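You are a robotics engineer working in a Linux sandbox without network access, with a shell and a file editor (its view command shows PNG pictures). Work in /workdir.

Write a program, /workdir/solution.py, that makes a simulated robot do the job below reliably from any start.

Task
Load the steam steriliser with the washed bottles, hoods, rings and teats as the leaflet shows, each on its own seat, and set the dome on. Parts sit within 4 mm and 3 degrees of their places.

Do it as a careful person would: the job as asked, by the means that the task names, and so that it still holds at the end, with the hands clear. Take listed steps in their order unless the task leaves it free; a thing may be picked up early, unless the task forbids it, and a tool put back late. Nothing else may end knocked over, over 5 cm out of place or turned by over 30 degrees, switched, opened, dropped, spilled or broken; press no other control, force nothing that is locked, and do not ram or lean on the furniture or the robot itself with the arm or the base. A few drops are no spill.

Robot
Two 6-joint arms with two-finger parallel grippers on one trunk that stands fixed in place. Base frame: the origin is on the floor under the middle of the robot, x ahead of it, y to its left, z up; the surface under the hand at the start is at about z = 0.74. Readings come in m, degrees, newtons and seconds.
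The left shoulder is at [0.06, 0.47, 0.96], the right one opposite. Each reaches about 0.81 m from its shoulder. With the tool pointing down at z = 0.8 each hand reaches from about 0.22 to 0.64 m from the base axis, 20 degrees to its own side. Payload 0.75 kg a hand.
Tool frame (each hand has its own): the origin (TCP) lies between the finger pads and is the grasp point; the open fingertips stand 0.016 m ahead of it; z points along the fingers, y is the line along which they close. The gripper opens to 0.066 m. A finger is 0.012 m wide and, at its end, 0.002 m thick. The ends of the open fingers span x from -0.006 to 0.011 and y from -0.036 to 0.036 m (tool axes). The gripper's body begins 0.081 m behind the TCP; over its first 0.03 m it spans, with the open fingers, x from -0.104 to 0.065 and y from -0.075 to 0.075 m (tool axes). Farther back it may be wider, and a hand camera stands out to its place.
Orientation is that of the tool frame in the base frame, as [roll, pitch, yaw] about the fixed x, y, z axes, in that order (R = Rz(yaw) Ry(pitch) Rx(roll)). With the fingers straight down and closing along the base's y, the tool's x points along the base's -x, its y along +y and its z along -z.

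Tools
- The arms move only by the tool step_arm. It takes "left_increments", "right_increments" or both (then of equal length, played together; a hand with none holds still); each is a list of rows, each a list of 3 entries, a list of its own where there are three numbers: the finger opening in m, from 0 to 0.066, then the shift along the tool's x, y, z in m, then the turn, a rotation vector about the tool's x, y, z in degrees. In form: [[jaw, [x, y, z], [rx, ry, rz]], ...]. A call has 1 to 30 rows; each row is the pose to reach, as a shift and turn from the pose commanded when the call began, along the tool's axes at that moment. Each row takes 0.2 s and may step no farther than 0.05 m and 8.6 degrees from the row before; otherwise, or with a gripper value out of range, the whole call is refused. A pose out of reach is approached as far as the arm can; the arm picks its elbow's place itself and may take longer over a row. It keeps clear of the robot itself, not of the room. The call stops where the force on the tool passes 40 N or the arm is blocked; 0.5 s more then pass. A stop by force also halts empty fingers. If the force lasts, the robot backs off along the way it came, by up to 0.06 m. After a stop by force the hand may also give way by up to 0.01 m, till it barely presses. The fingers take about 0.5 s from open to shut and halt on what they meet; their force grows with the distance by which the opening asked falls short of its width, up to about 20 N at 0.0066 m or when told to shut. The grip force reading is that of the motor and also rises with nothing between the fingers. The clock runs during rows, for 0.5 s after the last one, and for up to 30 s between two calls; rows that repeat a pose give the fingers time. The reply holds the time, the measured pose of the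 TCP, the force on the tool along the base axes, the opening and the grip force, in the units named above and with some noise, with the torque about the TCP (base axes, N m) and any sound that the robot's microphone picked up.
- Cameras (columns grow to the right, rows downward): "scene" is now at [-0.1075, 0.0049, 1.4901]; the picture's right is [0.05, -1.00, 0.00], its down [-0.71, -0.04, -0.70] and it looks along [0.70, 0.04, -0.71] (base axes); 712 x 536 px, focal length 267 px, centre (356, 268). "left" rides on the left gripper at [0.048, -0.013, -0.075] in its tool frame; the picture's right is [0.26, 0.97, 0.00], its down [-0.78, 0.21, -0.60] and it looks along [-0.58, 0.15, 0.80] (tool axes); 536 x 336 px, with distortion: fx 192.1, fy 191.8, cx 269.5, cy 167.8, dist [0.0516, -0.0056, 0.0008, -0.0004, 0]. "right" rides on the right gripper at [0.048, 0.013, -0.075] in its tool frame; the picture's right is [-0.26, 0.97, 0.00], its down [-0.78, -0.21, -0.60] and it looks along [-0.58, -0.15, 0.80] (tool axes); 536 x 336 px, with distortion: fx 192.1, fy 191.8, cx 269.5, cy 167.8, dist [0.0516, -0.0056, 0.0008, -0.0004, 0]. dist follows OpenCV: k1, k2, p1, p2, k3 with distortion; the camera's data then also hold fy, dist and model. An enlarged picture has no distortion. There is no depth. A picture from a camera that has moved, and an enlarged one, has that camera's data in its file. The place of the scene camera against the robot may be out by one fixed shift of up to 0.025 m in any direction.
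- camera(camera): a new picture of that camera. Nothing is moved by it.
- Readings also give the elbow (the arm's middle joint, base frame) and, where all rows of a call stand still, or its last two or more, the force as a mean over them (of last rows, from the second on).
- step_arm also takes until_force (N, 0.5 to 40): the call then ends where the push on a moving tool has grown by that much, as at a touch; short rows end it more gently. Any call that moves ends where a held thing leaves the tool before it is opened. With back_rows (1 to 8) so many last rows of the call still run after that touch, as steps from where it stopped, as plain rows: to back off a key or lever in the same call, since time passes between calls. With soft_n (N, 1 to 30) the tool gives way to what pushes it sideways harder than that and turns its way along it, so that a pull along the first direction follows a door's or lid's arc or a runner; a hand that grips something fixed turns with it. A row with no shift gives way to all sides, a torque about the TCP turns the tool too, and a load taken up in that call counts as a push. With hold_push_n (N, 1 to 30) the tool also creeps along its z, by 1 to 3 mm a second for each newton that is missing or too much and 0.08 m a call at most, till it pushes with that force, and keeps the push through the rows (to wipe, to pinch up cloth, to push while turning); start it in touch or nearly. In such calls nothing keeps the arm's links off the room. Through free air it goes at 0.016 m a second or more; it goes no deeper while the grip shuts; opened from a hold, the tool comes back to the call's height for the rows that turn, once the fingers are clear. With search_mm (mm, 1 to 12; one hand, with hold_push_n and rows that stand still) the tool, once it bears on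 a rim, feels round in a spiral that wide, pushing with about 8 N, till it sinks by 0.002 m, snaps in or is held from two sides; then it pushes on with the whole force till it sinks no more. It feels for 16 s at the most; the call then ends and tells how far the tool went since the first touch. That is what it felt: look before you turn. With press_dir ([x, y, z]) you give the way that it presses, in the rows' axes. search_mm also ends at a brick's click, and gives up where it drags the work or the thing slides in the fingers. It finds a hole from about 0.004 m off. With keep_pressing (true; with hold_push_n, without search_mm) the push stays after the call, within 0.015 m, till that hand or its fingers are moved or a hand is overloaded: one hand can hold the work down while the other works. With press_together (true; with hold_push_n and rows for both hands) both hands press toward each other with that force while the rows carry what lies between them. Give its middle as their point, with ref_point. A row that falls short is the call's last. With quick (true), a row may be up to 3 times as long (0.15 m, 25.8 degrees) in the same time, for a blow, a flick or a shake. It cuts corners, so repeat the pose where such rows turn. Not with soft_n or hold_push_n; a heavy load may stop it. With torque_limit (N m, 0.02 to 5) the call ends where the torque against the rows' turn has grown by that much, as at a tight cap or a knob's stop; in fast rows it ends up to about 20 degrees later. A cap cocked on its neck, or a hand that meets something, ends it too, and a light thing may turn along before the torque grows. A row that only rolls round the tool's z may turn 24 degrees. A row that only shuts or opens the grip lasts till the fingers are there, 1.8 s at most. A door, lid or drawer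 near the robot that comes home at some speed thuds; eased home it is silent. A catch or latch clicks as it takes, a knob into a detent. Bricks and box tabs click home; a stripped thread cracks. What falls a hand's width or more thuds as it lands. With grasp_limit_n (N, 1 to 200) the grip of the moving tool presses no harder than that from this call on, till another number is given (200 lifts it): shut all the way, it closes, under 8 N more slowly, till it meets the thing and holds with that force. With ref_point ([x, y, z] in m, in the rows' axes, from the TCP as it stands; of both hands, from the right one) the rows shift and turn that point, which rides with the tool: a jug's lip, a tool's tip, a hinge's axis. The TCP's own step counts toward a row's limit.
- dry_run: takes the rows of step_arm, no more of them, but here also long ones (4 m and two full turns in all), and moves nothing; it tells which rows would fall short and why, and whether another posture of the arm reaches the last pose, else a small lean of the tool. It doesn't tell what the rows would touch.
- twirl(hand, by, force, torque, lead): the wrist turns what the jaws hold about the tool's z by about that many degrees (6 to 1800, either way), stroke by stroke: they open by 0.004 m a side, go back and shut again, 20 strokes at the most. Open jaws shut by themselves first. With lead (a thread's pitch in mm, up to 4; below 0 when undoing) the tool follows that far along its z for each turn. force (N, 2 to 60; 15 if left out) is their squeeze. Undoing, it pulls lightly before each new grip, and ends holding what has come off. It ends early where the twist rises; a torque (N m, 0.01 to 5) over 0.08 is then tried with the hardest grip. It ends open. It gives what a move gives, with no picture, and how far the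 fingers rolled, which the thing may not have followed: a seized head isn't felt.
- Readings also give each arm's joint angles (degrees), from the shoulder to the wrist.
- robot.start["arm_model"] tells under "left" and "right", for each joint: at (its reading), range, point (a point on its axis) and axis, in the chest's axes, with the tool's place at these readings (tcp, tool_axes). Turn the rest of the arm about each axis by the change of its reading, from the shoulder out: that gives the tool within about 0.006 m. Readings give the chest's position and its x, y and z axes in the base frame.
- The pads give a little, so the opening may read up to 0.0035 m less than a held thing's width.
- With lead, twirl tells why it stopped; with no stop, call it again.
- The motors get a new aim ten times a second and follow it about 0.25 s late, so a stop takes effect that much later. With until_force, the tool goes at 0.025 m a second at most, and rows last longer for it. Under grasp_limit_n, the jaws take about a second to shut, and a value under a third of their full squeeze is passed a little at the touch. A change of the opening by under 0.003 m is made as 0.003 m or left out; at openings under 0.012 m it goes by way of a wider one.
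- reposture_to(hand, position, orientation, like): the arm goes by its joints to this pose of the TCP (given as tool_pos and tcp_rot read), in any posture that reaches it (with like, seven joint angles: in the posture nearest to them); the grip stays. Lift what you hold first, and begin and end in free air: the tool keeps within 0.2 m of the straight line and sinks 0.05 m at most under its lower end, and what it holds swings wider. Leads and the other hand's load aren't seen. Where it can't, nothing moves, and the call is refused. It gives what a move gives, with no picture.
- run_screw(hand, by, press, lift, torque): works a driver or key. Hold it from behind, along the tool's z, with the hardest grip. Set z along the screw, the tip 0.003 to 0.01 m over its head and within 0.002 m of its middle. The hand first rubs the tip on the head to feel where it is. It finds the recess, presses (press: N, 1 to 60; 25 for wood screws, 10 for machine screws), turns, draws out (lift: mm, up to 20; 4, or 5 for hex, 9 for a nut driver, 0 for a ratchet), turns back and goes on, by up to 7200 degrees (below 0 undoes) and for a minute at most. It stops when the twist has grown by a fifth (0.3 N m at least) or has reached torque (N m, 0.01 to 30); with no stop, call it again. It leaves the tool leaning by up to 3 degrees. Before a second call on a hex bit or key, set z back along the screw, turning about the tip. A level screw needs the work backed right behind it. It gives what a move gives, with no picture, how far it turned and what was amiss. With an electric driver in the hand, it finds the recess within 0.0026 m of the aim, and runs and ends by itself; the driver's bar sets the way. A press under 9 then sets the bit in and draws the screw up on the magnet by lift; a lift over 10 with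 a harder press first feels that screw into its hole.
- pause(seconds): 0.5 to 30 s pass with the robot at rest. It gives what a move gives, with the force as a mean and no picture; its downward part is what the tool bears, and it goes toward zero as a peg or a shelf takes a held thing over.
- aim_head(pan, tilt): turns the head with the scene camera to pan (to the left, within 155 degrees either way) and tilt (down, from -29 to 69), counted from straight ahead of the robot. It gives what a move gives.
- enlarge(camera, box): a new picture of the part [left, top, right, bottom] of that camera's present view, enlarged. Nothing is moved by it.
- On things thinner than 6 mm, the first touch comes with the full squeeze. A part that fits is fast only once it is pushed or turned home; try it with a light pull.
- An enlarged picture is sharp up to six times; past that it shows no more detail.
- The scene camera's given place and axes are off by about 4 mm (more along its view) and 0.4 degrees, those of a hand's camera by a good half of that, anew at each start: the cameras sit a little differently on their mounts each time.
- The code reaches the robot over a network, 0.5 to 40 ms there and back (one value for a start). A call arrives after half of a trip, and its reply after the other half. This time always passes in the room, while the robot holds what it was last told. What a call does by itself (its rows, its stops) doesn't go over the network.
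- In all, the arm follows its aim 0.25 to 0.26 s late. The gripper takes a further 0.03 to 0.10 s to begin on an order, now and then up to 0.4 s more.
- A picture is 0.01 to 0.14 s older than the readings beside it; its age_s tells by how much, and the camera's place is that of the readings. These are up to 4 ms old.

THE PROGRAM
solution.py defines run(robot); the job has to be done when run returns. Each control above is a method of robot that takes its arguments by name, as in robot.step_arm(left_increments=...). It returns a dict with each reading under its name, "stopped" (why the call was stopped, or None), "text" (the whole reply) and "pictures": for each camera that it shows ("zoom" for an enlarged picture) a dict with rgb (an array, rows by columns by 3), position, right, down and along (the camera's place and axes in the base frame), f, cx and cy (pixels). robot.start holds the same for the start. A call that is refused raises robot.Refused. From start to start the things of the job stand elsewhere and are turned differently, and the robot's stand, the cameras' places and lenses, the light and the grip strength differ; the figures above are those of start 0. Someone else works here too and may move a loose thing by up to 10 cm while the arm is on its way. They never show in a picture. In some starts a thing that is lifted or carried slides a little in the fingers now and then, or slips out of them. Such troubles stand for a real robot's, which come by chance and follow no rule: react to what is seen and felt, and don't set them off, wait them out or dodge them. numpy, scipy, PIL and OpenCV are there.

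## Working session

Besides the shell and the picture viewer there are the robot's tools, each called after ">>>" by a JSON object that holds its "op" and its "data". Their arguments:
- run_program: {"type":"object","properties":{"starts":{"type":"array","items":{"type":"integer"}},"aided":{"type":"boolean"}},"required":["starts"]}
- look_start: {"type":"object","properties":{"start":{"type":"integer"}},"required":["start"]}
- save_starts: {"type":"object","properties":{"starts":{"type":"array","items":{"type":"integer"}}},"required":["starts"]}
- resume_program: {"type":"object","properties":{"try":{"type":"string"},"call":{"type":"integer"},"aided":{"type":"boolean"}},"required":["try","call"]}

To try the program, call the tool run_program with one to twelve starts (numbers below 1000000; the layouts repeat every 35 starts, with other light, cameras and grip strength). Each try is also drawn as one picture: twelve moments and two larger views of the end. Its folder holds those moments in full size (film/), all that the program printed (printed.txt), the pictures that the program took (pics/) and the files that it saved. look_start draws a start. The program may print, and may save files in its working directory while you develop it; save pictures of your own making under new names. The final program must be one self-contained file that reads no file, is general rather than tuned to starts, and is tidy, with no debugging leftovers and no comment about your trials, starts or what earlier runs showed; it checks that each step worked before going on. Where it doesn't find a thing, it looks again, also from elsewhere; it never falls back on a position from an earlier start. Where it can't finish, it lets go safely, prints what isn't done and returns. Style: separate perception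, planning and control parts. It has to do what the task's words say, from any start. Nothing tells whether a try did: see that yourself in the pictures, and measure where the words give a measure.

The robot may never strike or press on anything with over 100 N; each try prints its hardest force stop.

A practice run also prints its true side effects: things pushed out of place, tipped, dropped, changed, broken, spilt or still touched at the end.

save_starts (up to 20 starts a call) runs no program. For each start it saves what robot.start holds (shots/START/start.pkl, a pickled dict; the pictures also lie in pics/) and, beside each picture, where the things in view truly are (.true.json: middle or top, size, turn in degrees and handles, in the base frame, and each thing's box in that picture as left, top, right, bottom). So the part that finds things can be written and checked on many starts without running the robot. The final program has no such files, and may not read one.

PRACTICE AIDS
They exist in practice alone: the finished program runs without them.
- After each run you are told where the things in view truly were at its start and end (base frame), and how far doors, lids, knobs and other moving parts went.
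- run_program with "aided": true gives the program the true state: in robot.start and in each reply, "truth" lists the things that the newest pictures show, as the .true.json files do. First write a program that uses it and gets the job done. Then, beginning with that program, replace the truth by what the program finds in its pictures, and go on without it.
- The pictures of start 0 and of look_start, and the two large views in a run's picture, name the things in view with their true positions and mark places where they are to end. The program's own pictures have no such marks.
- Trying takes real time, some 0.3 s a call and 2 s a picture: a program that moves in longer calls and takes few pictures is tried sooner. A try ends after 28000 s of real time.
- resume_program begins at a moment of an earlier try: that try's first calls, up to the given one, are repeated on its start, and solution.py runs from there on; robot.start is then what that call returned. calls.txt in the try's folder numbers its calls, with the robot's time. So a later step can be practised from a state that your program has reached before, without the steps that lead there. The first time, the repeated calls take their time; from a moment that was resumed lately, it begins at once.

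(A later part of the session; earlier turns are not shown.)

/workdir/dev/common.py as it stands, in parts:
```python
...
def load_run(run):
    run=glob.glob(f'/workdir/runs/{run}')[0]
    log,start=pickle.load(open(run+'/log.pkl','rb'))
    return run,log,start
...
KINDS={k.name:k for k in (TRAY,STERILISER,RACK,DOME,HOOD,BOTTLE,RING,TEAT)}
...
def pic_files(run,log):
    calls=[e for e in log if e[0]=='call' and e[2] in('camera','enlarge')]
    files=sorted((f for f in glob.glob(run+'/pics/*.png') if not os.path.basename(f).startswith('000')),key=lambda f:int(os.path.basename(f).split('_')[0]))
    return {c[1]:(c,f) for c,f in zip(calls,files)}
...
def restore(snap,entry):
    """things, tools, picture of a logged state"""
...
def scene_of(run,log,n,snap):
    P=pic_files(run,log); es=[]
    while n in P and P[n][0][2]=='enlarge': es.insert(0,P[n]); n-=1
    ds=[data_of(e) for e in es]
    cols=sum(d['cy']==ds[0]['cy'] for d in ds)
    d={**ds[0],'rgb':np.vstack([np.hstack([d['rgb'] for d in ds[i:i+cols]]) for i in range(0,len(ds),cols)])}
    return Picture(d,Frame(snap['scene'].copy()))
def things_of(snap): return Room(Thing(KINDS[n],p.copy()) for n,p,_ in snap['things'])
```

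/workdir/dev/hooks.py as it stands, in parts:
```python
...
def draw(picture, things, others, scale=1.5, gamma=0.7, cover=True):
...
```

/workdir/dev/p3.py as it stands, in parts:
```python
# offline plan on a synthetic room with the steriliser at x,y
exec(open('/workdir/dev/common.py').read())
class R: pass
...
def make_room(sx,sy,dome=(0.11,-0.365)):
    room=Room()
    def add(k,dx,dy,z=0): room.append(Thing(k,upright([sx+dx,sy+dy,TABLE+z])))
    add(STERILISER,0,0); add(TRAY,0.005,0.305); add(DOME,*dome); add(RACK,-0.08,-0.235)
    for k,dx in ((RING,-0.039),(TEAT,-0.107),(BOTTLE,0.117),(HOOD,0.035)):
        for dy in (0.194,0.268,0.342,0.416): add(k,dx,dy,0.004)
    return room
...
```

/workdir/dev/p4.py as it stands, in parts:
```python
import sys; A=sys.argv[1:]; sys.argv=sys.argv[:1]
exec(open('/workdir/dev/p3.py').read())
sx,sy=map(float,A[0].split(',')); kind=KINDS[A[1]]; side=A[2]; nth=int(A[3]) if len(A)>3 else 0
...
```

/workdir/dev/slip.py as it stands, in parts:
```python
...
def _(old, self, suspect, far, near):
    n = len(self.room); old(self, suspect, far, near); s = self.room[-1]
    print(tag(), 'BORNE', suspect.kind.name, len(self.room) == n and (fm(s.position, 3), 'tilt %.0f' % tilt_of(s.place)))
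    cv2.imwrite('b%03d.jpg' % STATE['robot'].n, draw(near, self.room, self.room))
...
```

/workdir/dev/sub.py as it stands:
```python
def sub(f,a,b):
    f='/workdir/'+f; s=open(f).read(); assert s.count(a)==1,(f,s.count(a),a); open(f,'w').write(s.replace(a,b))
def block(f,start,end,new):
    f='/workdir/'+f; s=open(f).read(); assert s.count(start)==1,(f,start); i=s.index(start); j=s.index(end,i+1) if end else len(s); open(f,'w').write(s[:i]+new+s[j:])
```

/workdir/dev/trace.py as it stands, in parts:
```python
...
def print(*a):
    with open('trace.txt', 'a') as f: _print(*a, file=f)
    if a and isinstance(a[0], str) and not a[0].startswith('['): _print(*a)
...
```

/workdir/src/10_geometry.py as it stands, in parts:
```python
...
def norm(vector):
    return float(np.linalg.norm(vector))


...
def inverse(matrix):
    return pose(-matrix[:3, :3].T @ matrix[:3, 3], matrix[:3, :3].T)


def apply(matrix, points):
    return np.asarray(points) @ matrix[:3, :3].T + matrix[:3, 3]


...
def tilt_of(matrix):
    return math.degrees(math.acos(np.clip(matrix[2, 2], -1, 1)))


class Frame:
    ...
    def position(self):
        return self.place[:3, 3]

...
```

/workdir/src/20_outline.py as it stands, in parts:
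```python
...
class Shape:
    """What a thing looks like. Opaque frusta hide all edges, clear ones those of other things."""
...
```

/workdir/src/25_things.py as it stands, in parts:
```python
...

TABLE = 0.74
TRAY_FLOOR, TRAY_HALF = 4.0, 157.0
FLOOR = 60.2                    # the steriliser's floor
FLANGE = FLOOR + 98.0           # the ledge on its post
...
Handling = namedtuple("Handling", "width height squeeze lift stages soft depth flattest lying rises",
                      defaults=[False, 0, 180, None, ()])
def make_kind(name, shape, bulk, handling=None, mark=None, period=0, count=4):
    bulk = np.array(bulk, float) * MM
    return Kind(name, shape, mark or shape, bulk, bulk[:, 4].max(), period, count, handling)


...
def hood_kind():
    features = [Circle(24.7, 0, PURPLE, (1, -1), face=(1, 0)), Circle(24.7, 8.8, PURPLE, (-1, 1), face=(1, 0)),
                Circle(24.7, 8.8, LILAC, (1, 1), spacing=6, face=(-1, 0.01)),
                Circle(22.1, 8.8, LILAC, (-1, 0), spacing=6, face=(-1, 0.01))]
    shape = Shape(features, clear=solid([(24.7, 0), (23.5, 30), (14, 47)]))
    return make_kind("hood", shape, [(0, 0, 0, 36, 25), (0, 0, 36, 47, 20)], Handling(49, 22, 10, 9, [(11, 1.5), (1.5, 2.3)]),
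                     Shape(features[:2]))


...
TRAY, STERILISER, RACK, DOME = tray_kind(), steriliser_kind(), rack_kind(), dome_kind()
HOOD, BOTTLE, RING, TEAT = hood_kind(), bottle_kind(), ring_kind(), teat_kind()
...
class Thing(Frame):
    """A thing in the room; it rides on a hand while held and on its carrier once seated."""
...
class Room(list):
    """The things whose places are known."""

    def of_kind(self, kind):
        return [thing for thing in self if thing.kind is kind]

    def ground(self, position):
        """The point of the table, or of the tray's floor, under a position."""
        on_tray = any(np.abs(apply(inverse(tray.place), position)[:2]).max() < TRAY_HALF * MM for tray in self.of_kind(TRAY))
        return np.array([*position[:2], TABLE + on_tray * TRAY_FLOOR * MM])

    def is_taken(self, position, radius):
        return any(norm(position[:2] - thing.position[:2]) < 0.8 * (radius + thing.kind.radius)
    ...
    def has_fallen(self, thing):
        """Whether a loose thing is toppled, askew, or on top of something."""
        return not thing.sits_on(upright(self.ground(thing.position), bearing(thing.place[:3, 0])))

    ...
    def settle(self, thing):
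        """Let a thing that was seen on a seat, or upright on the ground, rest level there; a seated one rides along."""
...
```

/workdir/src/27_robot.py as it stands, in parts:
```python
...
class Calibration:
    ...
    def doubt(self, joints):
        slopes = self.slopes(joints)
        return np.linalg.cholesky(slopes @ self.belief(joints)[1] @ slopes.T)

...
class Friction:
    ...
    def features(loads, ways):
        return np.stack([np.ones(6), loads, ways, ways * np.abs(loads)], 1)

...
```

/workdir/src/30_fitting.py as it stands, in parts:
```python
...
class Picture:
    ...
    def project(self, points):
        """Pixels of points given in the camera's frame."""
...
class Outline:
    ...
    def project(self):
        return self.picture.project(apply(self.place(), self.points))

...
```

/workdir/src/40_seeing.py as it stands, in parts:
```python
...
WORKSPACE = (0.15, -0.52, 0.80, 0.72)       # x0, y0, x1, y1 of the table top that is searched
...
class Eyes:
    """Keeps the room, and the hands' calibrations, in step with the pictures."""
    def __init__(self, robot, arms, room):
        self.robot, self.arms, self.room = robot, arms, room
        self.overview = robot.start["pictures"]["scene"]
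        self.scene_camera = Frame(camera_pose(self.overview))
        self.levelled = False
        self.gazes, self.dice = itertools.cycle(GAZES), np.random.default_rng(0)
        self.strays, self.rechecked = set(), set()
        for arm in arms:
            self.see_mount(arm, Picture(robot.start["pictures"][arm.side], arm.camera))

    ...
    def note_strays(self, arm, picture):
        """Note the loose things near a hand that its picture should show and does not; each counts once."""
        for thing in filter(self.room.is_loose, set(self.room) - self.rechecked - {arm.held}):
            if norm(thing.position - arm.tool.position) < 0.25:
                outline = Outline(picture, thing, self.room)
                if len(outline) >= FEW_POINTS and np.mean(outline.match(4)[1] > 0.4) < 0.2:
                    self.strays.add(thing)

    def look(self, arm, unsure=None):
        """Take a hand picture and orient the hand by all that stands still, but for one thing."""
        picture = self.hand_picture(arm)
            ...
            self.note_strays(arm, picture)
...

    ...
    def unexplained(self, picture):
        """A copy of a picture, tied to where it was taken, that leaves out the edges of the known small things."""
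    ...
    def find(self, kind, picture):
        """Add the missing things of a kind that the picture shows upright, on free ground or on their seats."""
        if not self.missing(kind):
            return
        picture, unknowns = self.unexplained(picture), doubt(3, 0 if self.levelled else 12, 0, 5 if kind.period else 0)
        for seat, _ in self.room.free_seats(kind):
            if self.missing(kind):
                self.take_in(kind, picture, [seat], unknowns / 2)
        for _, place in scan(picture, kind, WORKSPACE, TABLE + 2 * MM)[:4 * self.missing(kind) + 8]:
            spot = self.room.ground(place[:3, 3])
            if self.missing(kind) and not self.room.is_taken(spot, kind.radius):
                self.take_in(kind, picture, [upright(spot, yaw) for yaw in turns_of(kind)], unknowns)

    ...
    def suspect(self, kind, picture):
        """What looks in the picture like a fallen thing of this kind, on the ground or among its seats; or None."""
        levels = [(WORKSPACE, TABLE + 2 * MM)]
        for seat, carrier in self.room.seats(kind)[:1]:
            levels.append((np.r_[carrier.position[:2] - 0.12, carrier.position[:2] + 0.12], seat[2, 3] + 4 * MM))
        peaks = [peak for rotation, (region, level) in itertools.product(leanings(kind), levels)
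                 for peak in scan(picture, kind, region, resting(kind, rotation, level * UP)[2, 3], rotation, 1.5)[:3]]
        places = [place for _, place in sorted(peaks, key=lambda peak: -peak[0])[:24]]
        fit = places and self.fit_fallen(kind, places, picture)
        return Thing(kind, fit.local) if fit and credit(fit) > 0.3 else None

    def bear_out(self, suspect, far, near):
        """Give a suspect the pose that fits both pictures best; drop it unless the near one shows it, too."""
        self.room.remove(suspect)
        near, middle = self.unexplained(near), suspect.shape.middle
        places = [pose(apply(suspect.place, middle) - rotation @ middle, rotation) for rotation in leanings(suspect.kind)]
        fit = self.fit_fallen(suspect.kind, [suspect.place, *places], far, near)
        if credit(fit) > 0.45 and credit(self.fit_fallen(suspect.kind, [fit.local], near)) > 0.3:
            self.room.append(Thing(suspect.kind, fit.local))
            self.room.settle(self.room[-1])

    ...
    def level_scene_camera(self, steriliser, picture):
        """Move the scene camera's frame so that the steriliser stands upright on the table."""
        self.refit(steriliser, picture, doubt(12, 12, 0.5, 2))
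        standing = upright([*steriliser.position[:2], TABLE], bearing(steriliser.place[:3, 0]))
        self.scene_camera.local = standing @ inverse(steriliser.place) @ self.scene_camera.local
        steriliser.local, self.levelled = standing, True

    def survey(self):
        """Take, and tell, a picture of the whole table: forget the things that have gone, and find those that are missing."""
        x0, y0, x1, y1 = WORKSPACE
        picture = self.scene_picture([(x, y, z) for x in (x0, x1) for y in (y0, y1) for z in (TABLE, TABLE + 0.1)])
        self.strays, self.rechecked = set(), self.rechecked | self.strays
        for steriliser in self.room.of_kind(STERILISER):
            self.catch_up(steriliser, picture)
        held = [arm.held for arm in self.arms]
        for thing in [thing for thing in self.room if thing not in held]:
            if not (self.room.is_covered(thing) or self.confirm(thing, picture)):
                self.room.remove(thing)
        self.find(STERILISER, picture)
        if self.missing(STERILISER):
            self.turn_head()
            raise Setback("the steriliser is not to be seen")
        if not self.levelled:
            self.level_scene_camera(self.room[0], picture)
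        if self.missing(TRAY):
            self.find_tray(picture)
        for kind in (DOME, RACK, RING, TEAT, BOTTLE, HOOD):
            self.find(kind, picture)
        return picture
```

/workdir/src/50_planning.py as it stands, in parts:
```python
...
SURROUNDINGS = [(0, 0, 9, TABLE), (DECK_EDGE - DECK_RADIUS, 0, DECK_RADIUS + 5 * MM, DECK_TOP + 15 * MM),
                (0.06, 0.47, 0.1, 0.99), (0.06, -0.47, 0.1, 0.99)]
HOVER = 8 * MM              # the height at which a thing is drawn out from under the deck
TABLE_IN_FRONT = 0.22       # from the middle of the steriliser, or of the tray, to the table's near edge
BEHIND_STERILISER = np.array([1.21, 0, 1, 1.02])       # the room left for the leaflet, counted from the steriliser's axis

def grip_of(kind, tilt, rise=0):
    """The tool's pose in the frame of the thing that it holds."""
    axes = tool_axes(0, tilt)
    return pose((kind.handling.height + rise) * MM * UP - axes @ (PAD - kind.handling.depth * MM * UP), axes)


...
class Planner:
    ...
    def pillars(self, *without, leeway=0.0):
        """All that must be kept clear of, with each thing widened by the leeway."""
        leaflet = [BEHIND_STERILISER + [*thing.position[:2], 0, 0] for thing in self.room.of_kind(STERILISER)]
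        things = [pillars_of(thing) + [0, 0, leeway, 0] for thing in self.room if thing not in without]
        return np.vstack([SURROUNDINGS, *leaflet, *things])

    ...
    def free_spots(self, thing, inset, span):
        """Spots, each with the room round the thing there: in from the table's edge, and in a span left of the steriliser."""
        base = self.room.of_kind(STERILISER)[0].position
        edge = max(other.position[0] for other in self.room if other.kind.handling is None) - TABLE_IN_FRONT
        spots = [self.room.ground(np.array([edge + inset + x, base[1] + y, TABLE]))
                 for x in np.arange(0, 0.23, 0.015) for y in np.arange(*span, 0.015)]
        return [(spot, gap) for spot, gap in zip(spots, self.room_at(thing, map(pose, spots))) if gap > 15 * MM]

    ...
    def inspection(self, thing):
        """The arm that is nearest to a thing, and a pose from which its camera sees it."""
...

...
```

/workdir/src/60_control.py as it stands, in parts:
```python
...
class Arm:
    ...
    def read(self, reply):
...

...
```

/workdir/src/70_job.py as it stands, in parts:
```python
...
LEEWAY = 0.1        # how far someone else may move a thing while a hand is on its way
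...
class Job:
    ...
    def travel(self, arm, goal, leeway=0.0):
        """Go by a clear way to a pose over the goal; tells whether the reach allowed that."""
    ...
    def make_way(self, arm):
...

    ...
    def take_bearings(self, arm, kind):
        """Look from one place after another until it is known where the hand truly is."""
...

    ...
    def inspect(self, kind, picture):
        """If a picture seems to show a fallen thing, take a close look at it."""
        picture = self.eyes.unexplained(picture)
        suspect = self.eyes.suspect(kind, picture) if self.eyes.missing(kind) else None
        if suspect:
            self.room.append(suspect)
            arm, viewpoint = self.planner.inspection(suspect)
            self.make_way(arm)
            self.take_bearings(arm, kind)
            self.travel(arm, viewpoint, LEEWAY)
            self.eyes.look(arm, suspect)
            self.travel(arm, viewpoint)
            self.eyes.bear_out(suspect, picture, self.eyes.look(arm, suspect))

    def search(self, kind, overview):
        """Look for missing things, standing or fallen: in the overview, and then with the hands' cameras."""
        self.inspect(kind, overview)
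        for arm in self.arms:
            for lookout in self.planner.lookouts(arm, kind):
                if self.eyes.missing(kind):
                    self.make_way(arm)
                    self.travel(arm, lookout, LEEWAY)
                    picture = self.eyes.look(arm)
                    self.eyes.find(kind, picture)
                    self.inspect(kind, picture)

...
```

>>> {"op": "run_program", "data": {"starts": [121]}}

```text
start 121: the program ran to its end; ended at 5 s after 4 calls; force stops 0; side effects: none; picture: runs/043_start121/film.png
truly, at the start (base frame, m): steam steriliser middle [0.426, 0.05, 0.832], turned -90.0 degrees; purple washed hood middle [0.461, 0.466, 0.767], turned -90.0 degrees; purple washed ring middle [0.393, 0.488, 0.754], turned 8.0 degrees; purple washed bottle middle [0.543, 0.392, 0.79], turned 90.0 degrees; amber teat middle [0.319, 0.466, 0.765], turned -90.0 degrees; purple washed hood middle [0.461, 0.392, 0.767], turned -90.0 degrees; purple washed ring middle [0.387, 0.392, 0.754], turned -90.0 degrees; amber teat middle [0.319, 0.392, 0.765], turned -90.0 degrees; purple washed bottle middle [0.543, 0.466, 0.79], turned 90.0 degrees; purple washed bottle middle [0.543, 0.318, 0.79], turned 90.0 degrees; purple washed hood middle [0.461, 0.318, 0.767], turned -90.0 degrees; purple washed ring middle [0.387, 0.318, 0.754], turned -90.0 degrees; upper rack middle [0.342, -0.196, 0.762], turned -88.0 degrees; amber teat middle [0.319, 0.318, 0.765], turned -90.0 degrees; purple washed bottle middle [0.543, 0.244, 0.79], turned 90.0 degrees; purple washed hood middle [0.461, 0.244, 0.767], turned -90.0 degrees
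truly, at the end (base frame, m): steam steriliser middle [0.426, 0.05, 0.832], turned -90.0 degrees; purple washed hood middle [0.461, 0.466, 0.767], turned -90.0 degrees; purple washed ring middle [0.393, 0.488, 0.754], turned 8.0 degrees; purple washed bottle middle [0.543, 0.392, 0.79], turned 90.0 degrees; amber teat middle [0.319, 0.466, 0.765], turned -90.0 degrees; purple washed hood middle [0.461, 0.392, 0.767], turned -90.0 degrees; purple washed ring middle [0.387, 0.392, 0.754], turned -90.0 degrees; amber teat middle [0.319, 0.392, 0.765], turned -90.0 degrees; purple washed bottle middle [0.543, 0.318, 0.79], turned 90.0 degrees; purple washed hood middle [0.461, 0.318, 0.767], turned -90.0 degrees; purple washed ring middle [0.387, 0.318, 0.754], turned -90.0 degrees; upper rack middle [0.342, -0.196, 0.762], turned -88.0 degrees; amber teat middle [0.319, 0.318, 0.765], turned -90.0 degrees; purple washed bottle middle [0.543, 0.244, 0.79], turned 90.0 degrees; purple washed hood middle [0.461, 0.244, 0.767], turned -90.0 degrees; steriliser dome middle [0.536, -0.315, 0.833], turned -90.0 degrees
```

View /workdir/runs/043_start121/sides.png

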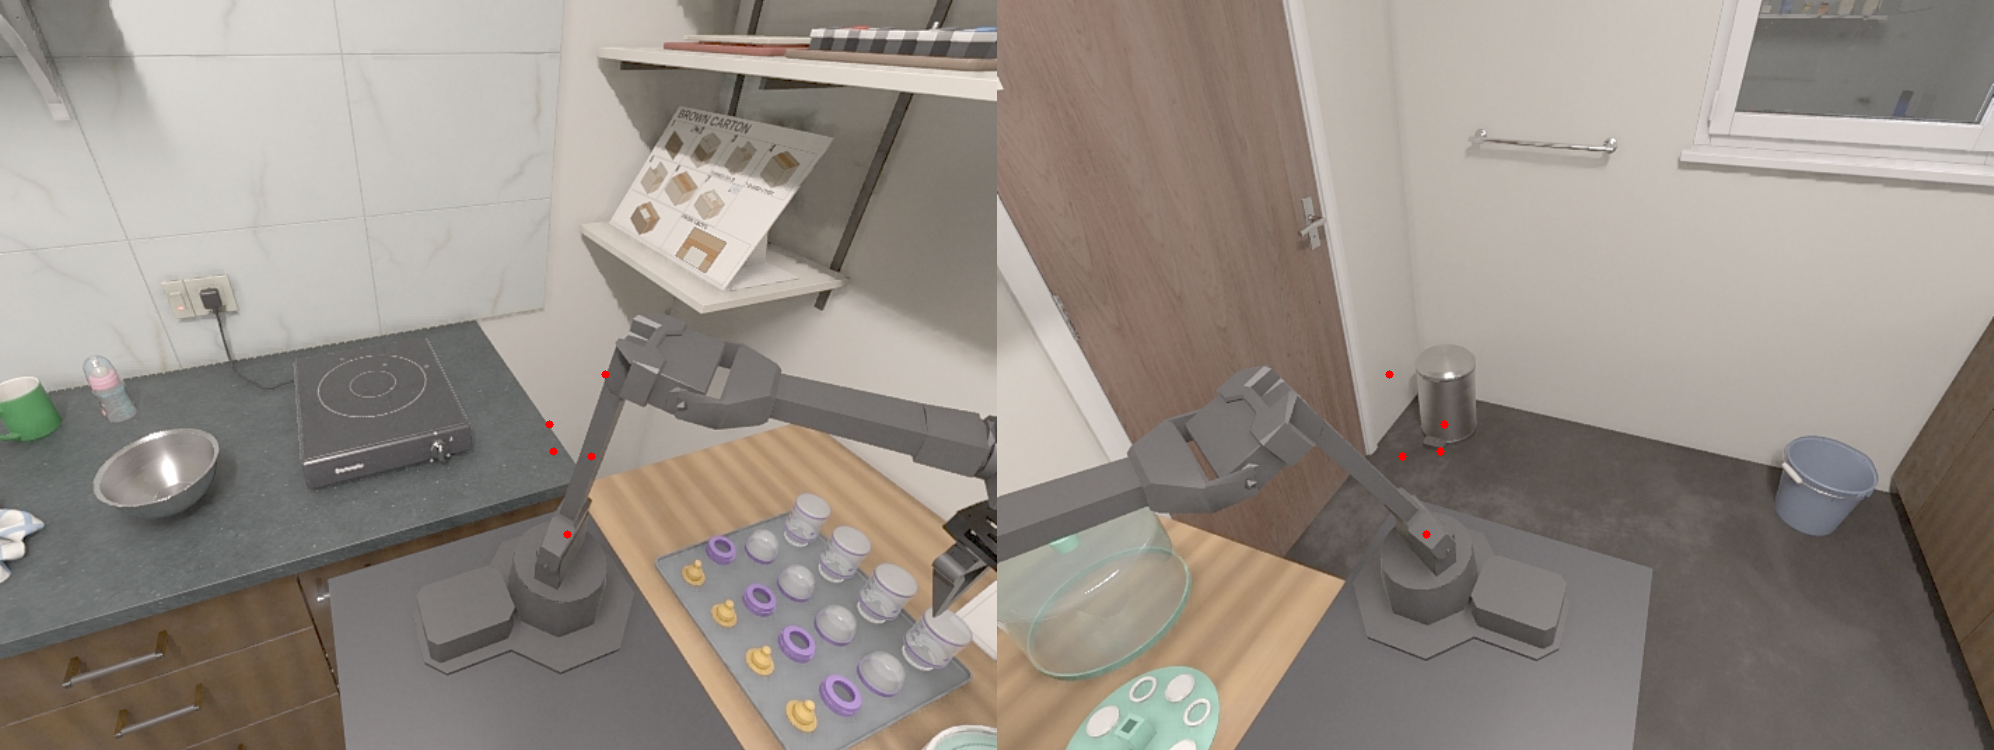

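```bash
cd /workdir && python3 - <<'EOF'
import json,glob
for s in range(26):
    t=json.load(open(glob.glob(f'shots/{s}/pics/*scene*.true.json')[0]))
    t=t if isinstance(t,list) else t.get('things',t)
    print(s,[u['centre'][:2] if 'centre' in u else u for u in t if 'steam' in u['name']][0],end='; ')
EOF
cat > solution.py <<'EOF'
import cv2, numpy as np, pickle
def run(robot):
    robot.step_arm(left_increments=[[0.066, [0, 0.04 * i, 0], [0, 0, 0]] for i in range(1, 8)] if abs(robot.start['left_tcp_rot'][2]) > 90 else [[0.066, [0, 0, 0], [0, 0, 0]]])
    robot.aim_head(pan=60, tilt=40)
    d = robot.camera(camera='scene')['pictures']['scene']
    pickle.dump(d, open('side.pkl', 'wb'))
    cv2.imwrite('side.png', cv2.resize((255 * (d['rgb'][:, :, ::-1] / 255) ** .6).astype('uint8')[100:450, 200:550], None, fx=2, fy=2, interpolation=cv2.INTER_CUBIC))
EOF
```

```text
0 [0.476, 0.05]; 1 [0.426, 0.1]; 2 [0.376, 0.05]; 3 [0.376, 0.1]; 4 [0.476, 0.05]; 5 [0.476, 0.1]; 6 [0.476, 0.1]; 7 [0.376, 0.1]; 8 [0.426, 0.15]; 9 [0.476, 0.1]; 10 [0.376, 0.05]; 11 [0.476, 0.05]; 12 [0.376, 0.05]; 13 [0.476, 0.1]; 14 [0.476, 0.1]; 15 [0.426, 0.1]; 16 [0.426, 0.05]; 17 [0.376, 0.05]; 18 [0.376, 0.1]; 19 [0.426, 0.15]; 20 [0.476, 0.05]; 21 [0.526, 0.05]; 22 [0.376, 0.1]; 23 [0.372, 0.1]; 24 [0.376, 0.15]; 25 [0.426, 0.1]; 
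```

>>> {"op": "run_program", "data": {"starts": [21,123]}}

```text
start 21: the program ran to its end; ended at 4 s after 3 calls; force stops 0; side effects: none; picture: runs/044_start21/film.png
truly, at the start (base frame, m): steam steriliser middle [0.526, 0.05, 0.832], turned -90.0 degrees; purple washed hood middle [0.561, 0.466, 0.767], turned -90.0 degrees; purple washed ring middle [0.487, 0.466, 0.754], turned -90.0 degrees; purple washed bottle middle [0.643, 0.392, 0.79], turned 90.0 degrees; amber teat middle [0.419, 0.466, 0.765], turned -90.0 degrees; purple washed hood middle [0.561, 0.392, 0.767], turned -90.0 degrees; purple washed ring middle [0.487, 0.392, 0.754], turned -90.0 degrees; amber teat middle [0.419, 0.392, 0.765], turned -90.0 degrees; purple washed bottle middle [0.643, 0.466, 0.79], turned 90.0 degrees; purple washed bottle middle [0.643, 0.318, 0.79], turned 90.0 degrees; purple washed hood middle [0.561, 0.318, 0.767], turned -90.0 degrees; purple washed ring middle [0.487, 0.318, 0.754], turned -90.0 degrees; upper rack middle [0.436, -0.175, 0.762], turned -88.0 degrees; amber teat middle [0.419, 0.318, 0.765], turned -90.0 degrees; purple washed bottle middle [0.643, 0.244, 0.79], turned 90.0 degrees; purple washed hood middle [0.561, 0.244, 0.767], turned -90.0 degrees
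truly, at the end (base frame, m): steam steriliser middle [0.526, 0.05, 0.832], turned -90.0 degrees; purple washed hood middle [0.561, 0.466, 0.767], turned -90.0 degrees; purple washed ring middle [0.487, 0.466, 0.754], turned -90.0 degrees; purple washed bottle middle [0.643, 0.392, 0.79], turned 90.0 degrees; amber teat middle [0.419, 0.466, 0.765], turned -90.0 degrees; purple washed hood middle [0.561, 0.392, 0.767], turned -90.0 degrees; purple washed ring middle [0.487, 0.392, 0.754], turned -90.0 degrees; amber teat middle [0.419, 0.392, 0.765], turned -90.0 degrees; purple washed bottle middle [0.643, 0.466, 0.79], turned 90.0 degrees; purple washed bottle middle [0.643, 0.318, 0.79], turned 90.0 degrees; purple washed hood middle [0.561, 0.318, 0.767], turned -90.0 degrees; purple washed ring middle [0.487, 0.318, 0.754], turned -90.0 degrees; upper rack middle [0.436, -0.175, 0.762], turned -88.0 degrees; amber teat middle [0.419, 0.318, 0.765], turned -90.0 degrees; purple washed bottle middle [0.643, 0.244, 0.79], turned 90.0 degrees; purple washed hood middle [0.561, 0.244, 0.767], turned -90.0 degrees

start 123: the program ran to its end; ended at 4 s after 3 calls; force stops 0; side effects: none; picture: runs/044_start123/film.png
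truly, at the start (base frame, m): steam steriliser middle [0.376, 0.1, 0.832], turned -90.0 degrees; purple washed hood middle [0.421, 0.512, 0.767], turned -90.0 degrees; purple washed ring middle [0.347, 0.513, 0.754], turned -90.0 degrees; purple washed bottle middle [0.502, 0.438, 0.79], turned 90.0 degrees; amber teat middle [0.279, 0.513, 0.765], turned -90.0 degrees; purple washed hood middle [0.42, 0.438, 0.767], turned -90.0 degrees; purple washed ring middle [0.346, 0.439, 0.754], turned -90.0 degrees; amber teat middle [0.278, 0.439, 0.765], turned -90.0 degrees; purple washed bottle middle [0.503, 0.512, 0.79], turned 90.0 degrees; purple washed bottle middle [0.502, 0.364, 0.79], turned 90.0 degrees; purple washed hood middle [0.42, 0.364, 0.767], turned -90.0 degrees; purple washed ring middle [0.346, 0.365, 0.754], turned -90.0 degrees; upper rack middle [0.295, -0.147, 0.762], turned -90.0 degrees; amber teat middle [0.278, 0.365, 0.765], turned -90.0 degrees; purple washed bottle middle [0.501, 0.29, 0.79], turned 90.0 degrees; purple washed hood middle [0.419, 0.29, 0.767], turned -90.0 degrees
truly, at the end (base frame, m): steam steriliser middle [0.376, 0.1, 0.832], turned -90.0 degrees; purple washed hood middle [0.421, 0.512, 0.767], turned -90.0 degrees; purple washed ring middle [0.347, 0.513, 0.754], turned -90.0 degrees; purple washed bottle middle [0.502, 0.438, 0.79], turned 90.0 degrees; amber teat middle [0.279, 0.513, 0.765], turned -90.0 degrees; purple washed hood middle [0.42, 0.438, 0.767], turned -90.0 degrees; purple washed ring middle [0.346, 0.439, 0.754], turned -90.0 degrees; amber teat middle [0.278, 0.439, 0.765], turned -90.0 degrees; purple washed bottle middle [0.503, 0.512, 0.79], turned 90.0 degrees; purple washed bottle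 middle [0.502, 0.364, 0.79], turned 90.0 degrees; purple washed hood middle [0.42, 0.364, 0.767], turned -90.0 degrees; purple washed ring middle [0.346, 0.365, 0.754], turned -90.0 degrees; upper rack middle [0.295, -0.147, 0.762], turned -90.0 degrees; amber teat middle [0.278, 0.365, 0.765], turned -90.0 degrees; purple washed bottle middle [0.501, 0.29, 0.79], turned 90.0 degrees; purple washed hood middle [0.419, 0.29, 0.767], turned -90.0 degrees
```

```bash
cd /workdir && python3 -c "
import cv2,numpy as np
cv2.imwrite('pics/m1.png',np.hstack([cv2.imread('runs/044_start%d/side.png'%s) for s in (21,123)]))"
```

```text
(no output)
```

View /workdir/pics/m1.png

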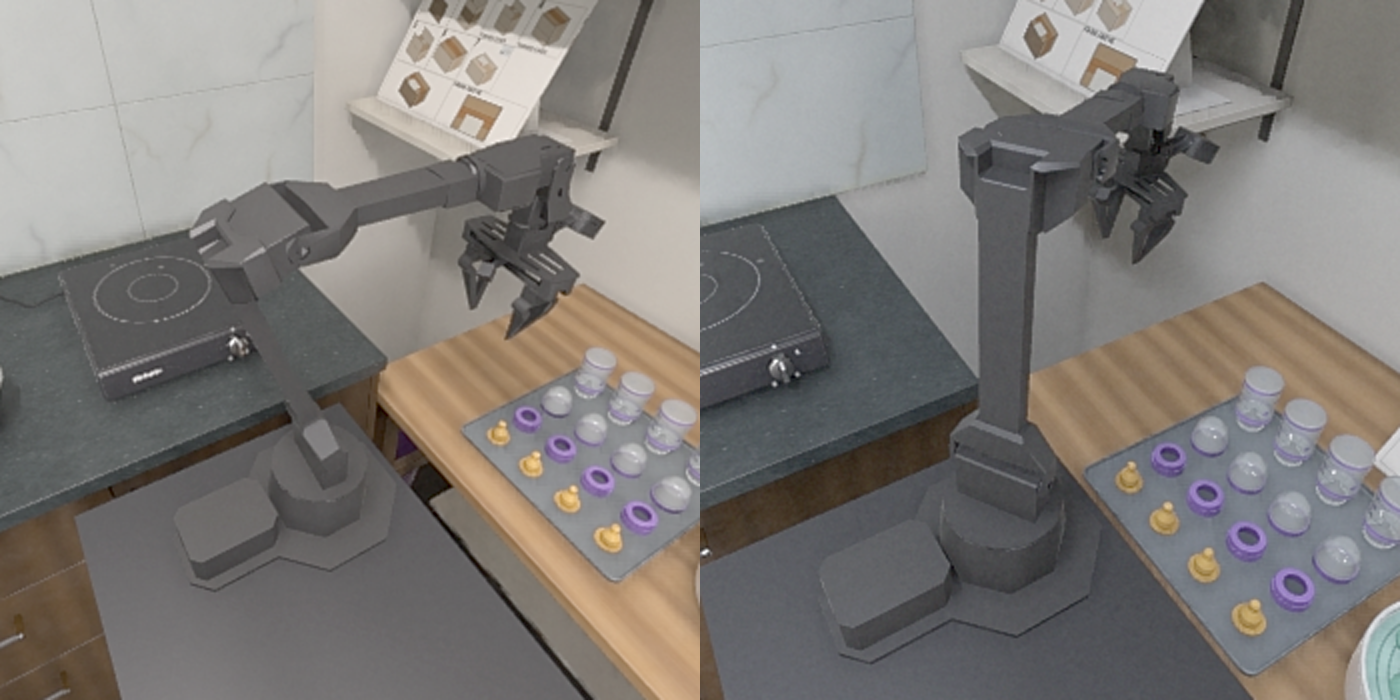

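```bash
cd /workdir && python3 - <<'EOF'
import pickle,numpy as np
A=np.zeros((3,3)); b=np.zeros(3)
for s,px,S in ((21,(386,361),(0.526,0.05,0)),(123,(280,388),(0.376,0.1,0))):
    d=pickle.load(open(f'/workdir/runs/044_start{s}/side.pkl','rb'))
    r=np.array(d['along'])+np.array(d['right'])*(px[0]/2+200-d['cx'])/d['f']+np.array(d['down'])*(px[1]/2+100-d['cy'])/d['f']; r/=np.linalg.norm(r)
    o=np.array(d['position'])-S; M=np.eye(3)-np.outer(r,r); A+=M; b+=M@o
    print([(o+r*(z-o[2])/r[2]).round(3) for z in (.86,.9)])
print(np.linalg.solve(A,b))
EOF
```

```text
[array([-0.222,  0.576,  0.86 ]), array([-0.251,  0.543,  0.9  ])]
[array([-0.243,  0.575,  0.86 ]), array([-0.261,  0.538,  0.9  ])]
[-0.27076499  0.51853004  0.92523968]
```

```bash
cd /workdir && cat > /tmp/e.py <<'EOF'
exec(open('/workdir/dev/sub.py').read())
f='src/25_things.py'
sub(f,'''TABLE = 0.74
''','''TABLE = 0.74
TABLE_TOP = np.array([-0.22, -0.48, 0.25, 0.52])        # x0, y0, x1, y1 of the part that is in use, from the room's origin
''')
sub(f,'''    """The things whose places are known."""
''','''    """The things whose places are known."""

    origin = None       # where the steriliser was first seen (x, y); the furniture is counted from there
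''')
sub(f,'''    return make_kind("hood", shape, [(0, 0, 0, 36, 25), (0, 0, 36, 47, 20)], Handling(49, 22, 10, 9, [(11, 1.5), (1.5, 2.3)]),
                     Shape(features[:2]))''','''    return make_kind("hood", shape, [(0, 0, 0, 36, 25), (0, 0, 36, 47, 20)],
                     Handling(49, 22, 10, 9, [(11, 1.5), (1.5, 2.3)], lying=100), Shape(features[:2]))''')
f='src/40_seeing.py'
sub(f,"        self.levelled = False\n","")
sub(f,'''        picture, unknowns = self.unexplained(picture), doubt(3, 0 if self.levelled else 12, 0, 5 if kind.period else 0)
''','''        picture, unknowns = self.unexplained(picture), doubt(3, 12 * (self.room.origin is None), 0, 5 if kind.period else 0)
''')
sub(f,"steriliser.local, self.levelled = standing, True","steriliser.local, self.room.origin = standing, standing[:2, 3]")
sub(f,"if not self.levelled:","if self.room.origin is None:")
sub(f,"levels = [(WORKSPACE, TABLE + 2 * MM)]","levels = [(TABLE_TOP + np.tile(self.room.origin, 2), TABLE + 2 * MM)]")
sub(f,'''        """Give a suspect the pose that fits both pictures best; drop it unless the near one shows it, too."""
        self.room.remove(suspect)
''','''        """Add a suspect, in the pose that fits both pictures best, if the near one shows it, too."""
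''')
sub(f,"if norm(thing.position - arm.tool.position) < 0.25:","if norm(thing.position - arm.tool.position) < 0.25 and not self.room.has_fallen(thing):")
f='src/50_planning.py'
block(f,"HOVER = 8 * MM","def grip_of",'''FURNITURE = np.array([(1.21, 0, 1, 1.02), (-0.29, 0.585, 0.06, 0.91)])      # likewise the leaflet, and a counter's corner
HOVER = 8 * MM      # the height at which a thing is drawn out from under the deck


''')
sub(f,'''        leaflet = [BEHIND_STERILISER + [*thing.position[:2], 0, 0] for thing in self.room.of_kind(STERILISER)]
''','''        furniture = [] if self.room.origin is None else FURNITURE + [*self.room.origin, 0, 0]
''')
sub(f,"[SURROUNDINGS, *leaflet, *things]","[SURROUNDINGS, *furniture, *things]")
sub(f,'''in from the table's edge, and in a span left of the steriliser."""
        base = self.room.of_kind(STERILISER)[0].position
        edge = max(other.position[0] for other in self.room if other.kind.handling is None) - TABLE_IN_FRONT
        spots = [self.room.ground(np.array([edge + inset + x, base[1] + y, TABLE]))
''','''in from the table's edge, and in a span left of the origin."""
        spots = [self.room.ground(np.r_[self.room.origin + [TABLE_TOP[0] + inset + x, y], TABLE])
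''')
f='src/70_job.py'
block(f,"            self.room.append(suspect)\n","    def search",'''            arm, viewpoint = self.planner.inspection(suspect)
            self.room.append(suspect)
            try:
                self.make_way(arm)
                self.take_bearings(arm, kind)
                self.travel(arm, viewpoint, LEEWAY)
                self.eyes.look(arm, suspect)
                self.travel(arm, viewpoint)
                near = self.eyes.look(arm, suspect)
            finally:
                self.room.remove(suspect)
            self.eyes.bear_out(suspect, picture, near)

''')
sub('dev/slip.py','n = len(self.room); old','n = len(self.room) + 1; old')
sub('dev/common.py',"def things_of(snap): return Room(Thing(KINDS[n],p.copy()) for n,p,_ in snap['things'])","def things_of(snap):\n    room=Room(Thing(KINDS[n],p.copy()) for n,p,_ in snap['things']); room.origin=room.of_kind(STERILISER)[0].position[:2]; return room")
sub('dev/p3.py',"    room=Room()\n","    room=Room(); room.origin=np.array([sx,sy])\n")
EOF
python3 /tmp/e.py; cat > dev/o10.py <<'EOF'
# lying hoods, from logged pictures
exec(open('/workdir/dev/common.py').read())
ims=[]
for name,ns,nn,true,S in (('042_start120',82,104,(0.489,0.267,0.769),(.426,.1)),('042_start121',73,95,(0.582,0.123,0.762),(.426,.05)),('042_start122',78,104,(0.461,0.243,0.766),(.376,.05)),('042_start123',73,108,(0.46,0.269,0.767),(.376,.1))):
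    run,log,start=load_run(name); P=pic_files(run,log)
    snap=[e[3] for e in log if e[0]=='state' and e[1]==ns and e[2]=='survey'][0]; pic=scene_of(run,log,ns,snap); room=things_of(snap)
    for t in sorted(room,key=lambda t:t.kind.count): room.settle(t)
    E=Eyes.__new__(Eyes); E.room=room; far=E.unexplained(pic); t0=time.time(); s=E.suspect(HOOD,far); off=np.r_[room.origin-S,0]
    def show(t): return t and (((apply(t.place,[0,0,.0235])-off-true)*1000).round(0),'tilt %.0f'%tilt_of(t.place))
    print(name,'suspect',show(s),'%.0fs'%(time.time()-t0))
    near=restore([e[3] for e in log if e[0]=='state' and e[1]==nn][0],P[nn])[2]
    s2=E.suspect(HOOD,E.unexplained(near)); print('   from near',show(s2))
    n=len(room); E.bear_out(s or s2,far,near); print('   borne',show(room[-1]) if len(room)>n else None)
    c=pic.project(apply(inverse(pic.camera.place),np.array(true)+off)).astype(int)
    ims.append(np.hstack([draw(near,room,room,1.2),cv2.resize(draw(pic,room,room,2)[2*c[1]-150:2*c[1]+150,2*c[0]-150:2*c[0]+150],(403,403))]))
cv2.imwrite('pics/m1.png',np.vstack([np.hstack(ims[:2]),np.hstack(ims[2:])]))
EOF
python3 dev/o10.py
```

```text
042_start120 suspect (array([ -16., -249.,    0.]), 'tilt 93') 5s
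   from near (array([ 0.,  2., -0.]), 'tilt 82')
   borne None
042_start121 suspect (array([-129.,   18.,    9.]), 'tilt 94') 5s
   from near (array([-2.,  3.,  8.]), 'tilt 106')
   borne None
042_start122 suspect (array([ -81., -319.,   -2.]), 'tilt 93') 5s
   from near (array([ 17., -26.,   8.]), 'tilt 22')
   borne None
042_start123 suspect (array([ -18., -245.,    1.]), 'tilt 102') 5s
   from near (array([ 171., -238.,    2.]), 'tilt 107')
   borne None
```

View /workdir/pics/m1.png

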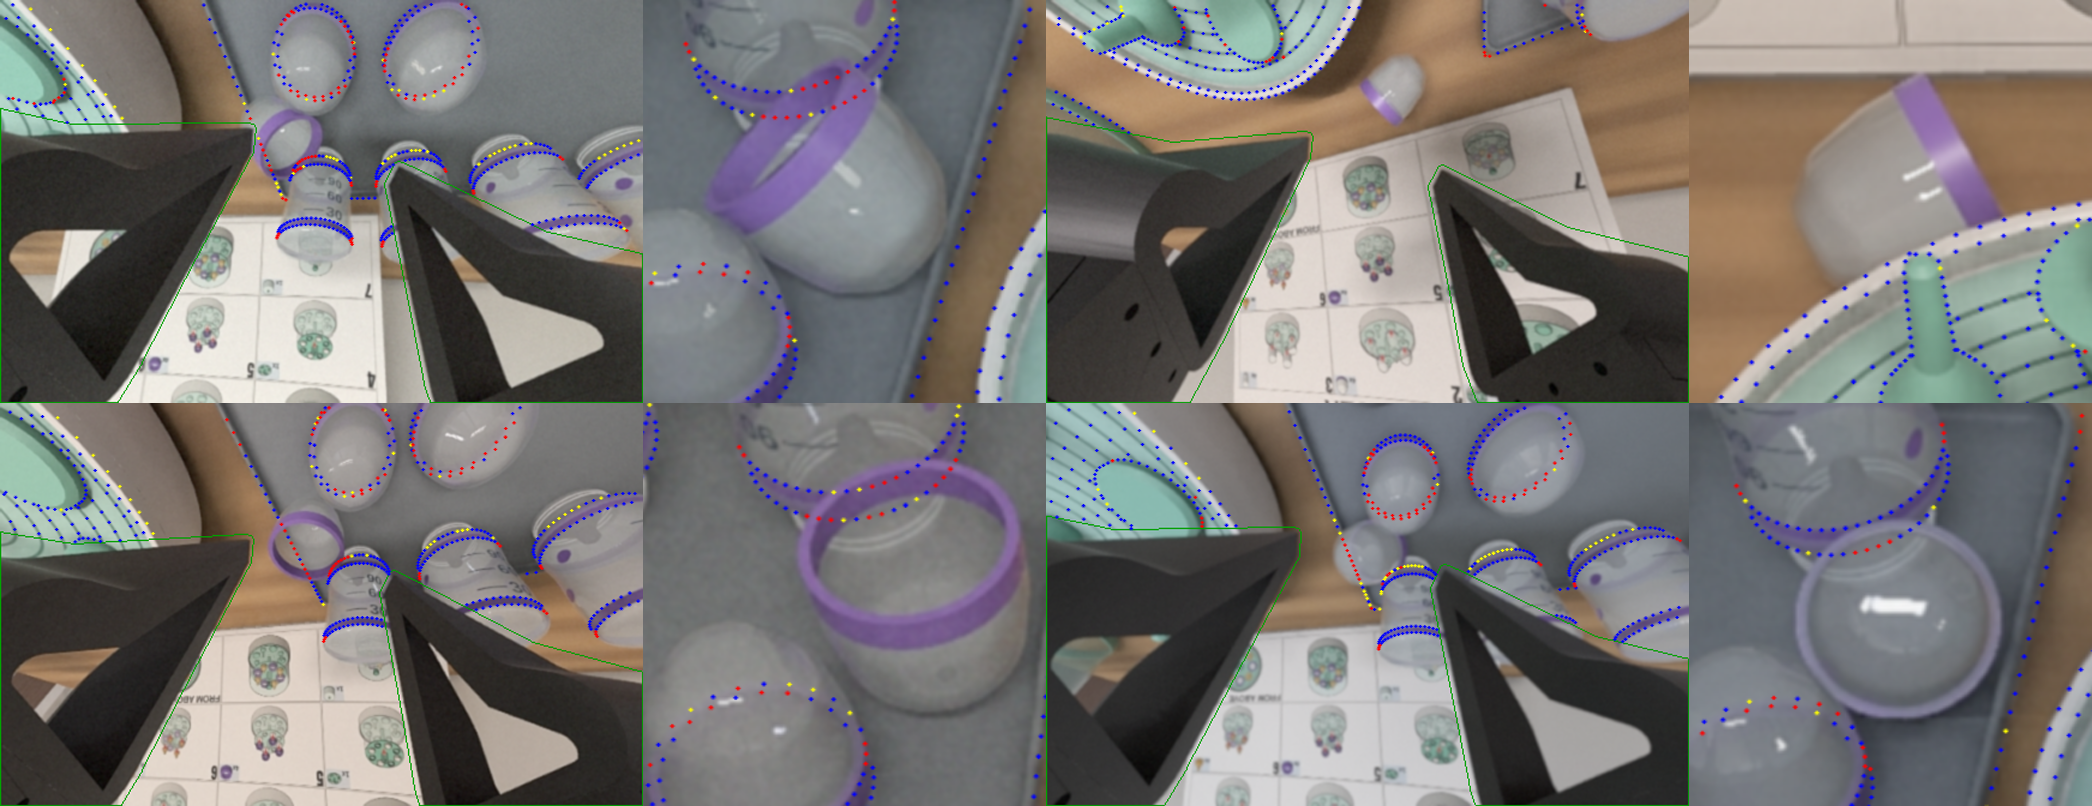

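```bash
cd /workdir && ls && wc -l src/*.py && ls old && diff -r old/src_ctx11a src | grep -c '^[<>]'
```

```text
dev
old
pics
runs
shots
solution.py
src
start0
    19 src/00_head.py
   117 src/10_geometry.py
   158 src/20_outline.py
   231 src/25_things.py
   204 src/27_robot.py
   230 src/30_fitting.py
   271 src/40_seeing.py
   290 src/50_planning.py
   139 src/60_control.py
   271 src/70_job.py
  1930 total
common1.py
final
src1
src_ctx10a
src_ctx11a
src_ctx12a
src_ctx3
src_ctx4
src_ctx5
src_ctx6
src_ctx7a
src_ctx8a
src_ctx8b
src_ctx8c
src_ctx9a
310
```

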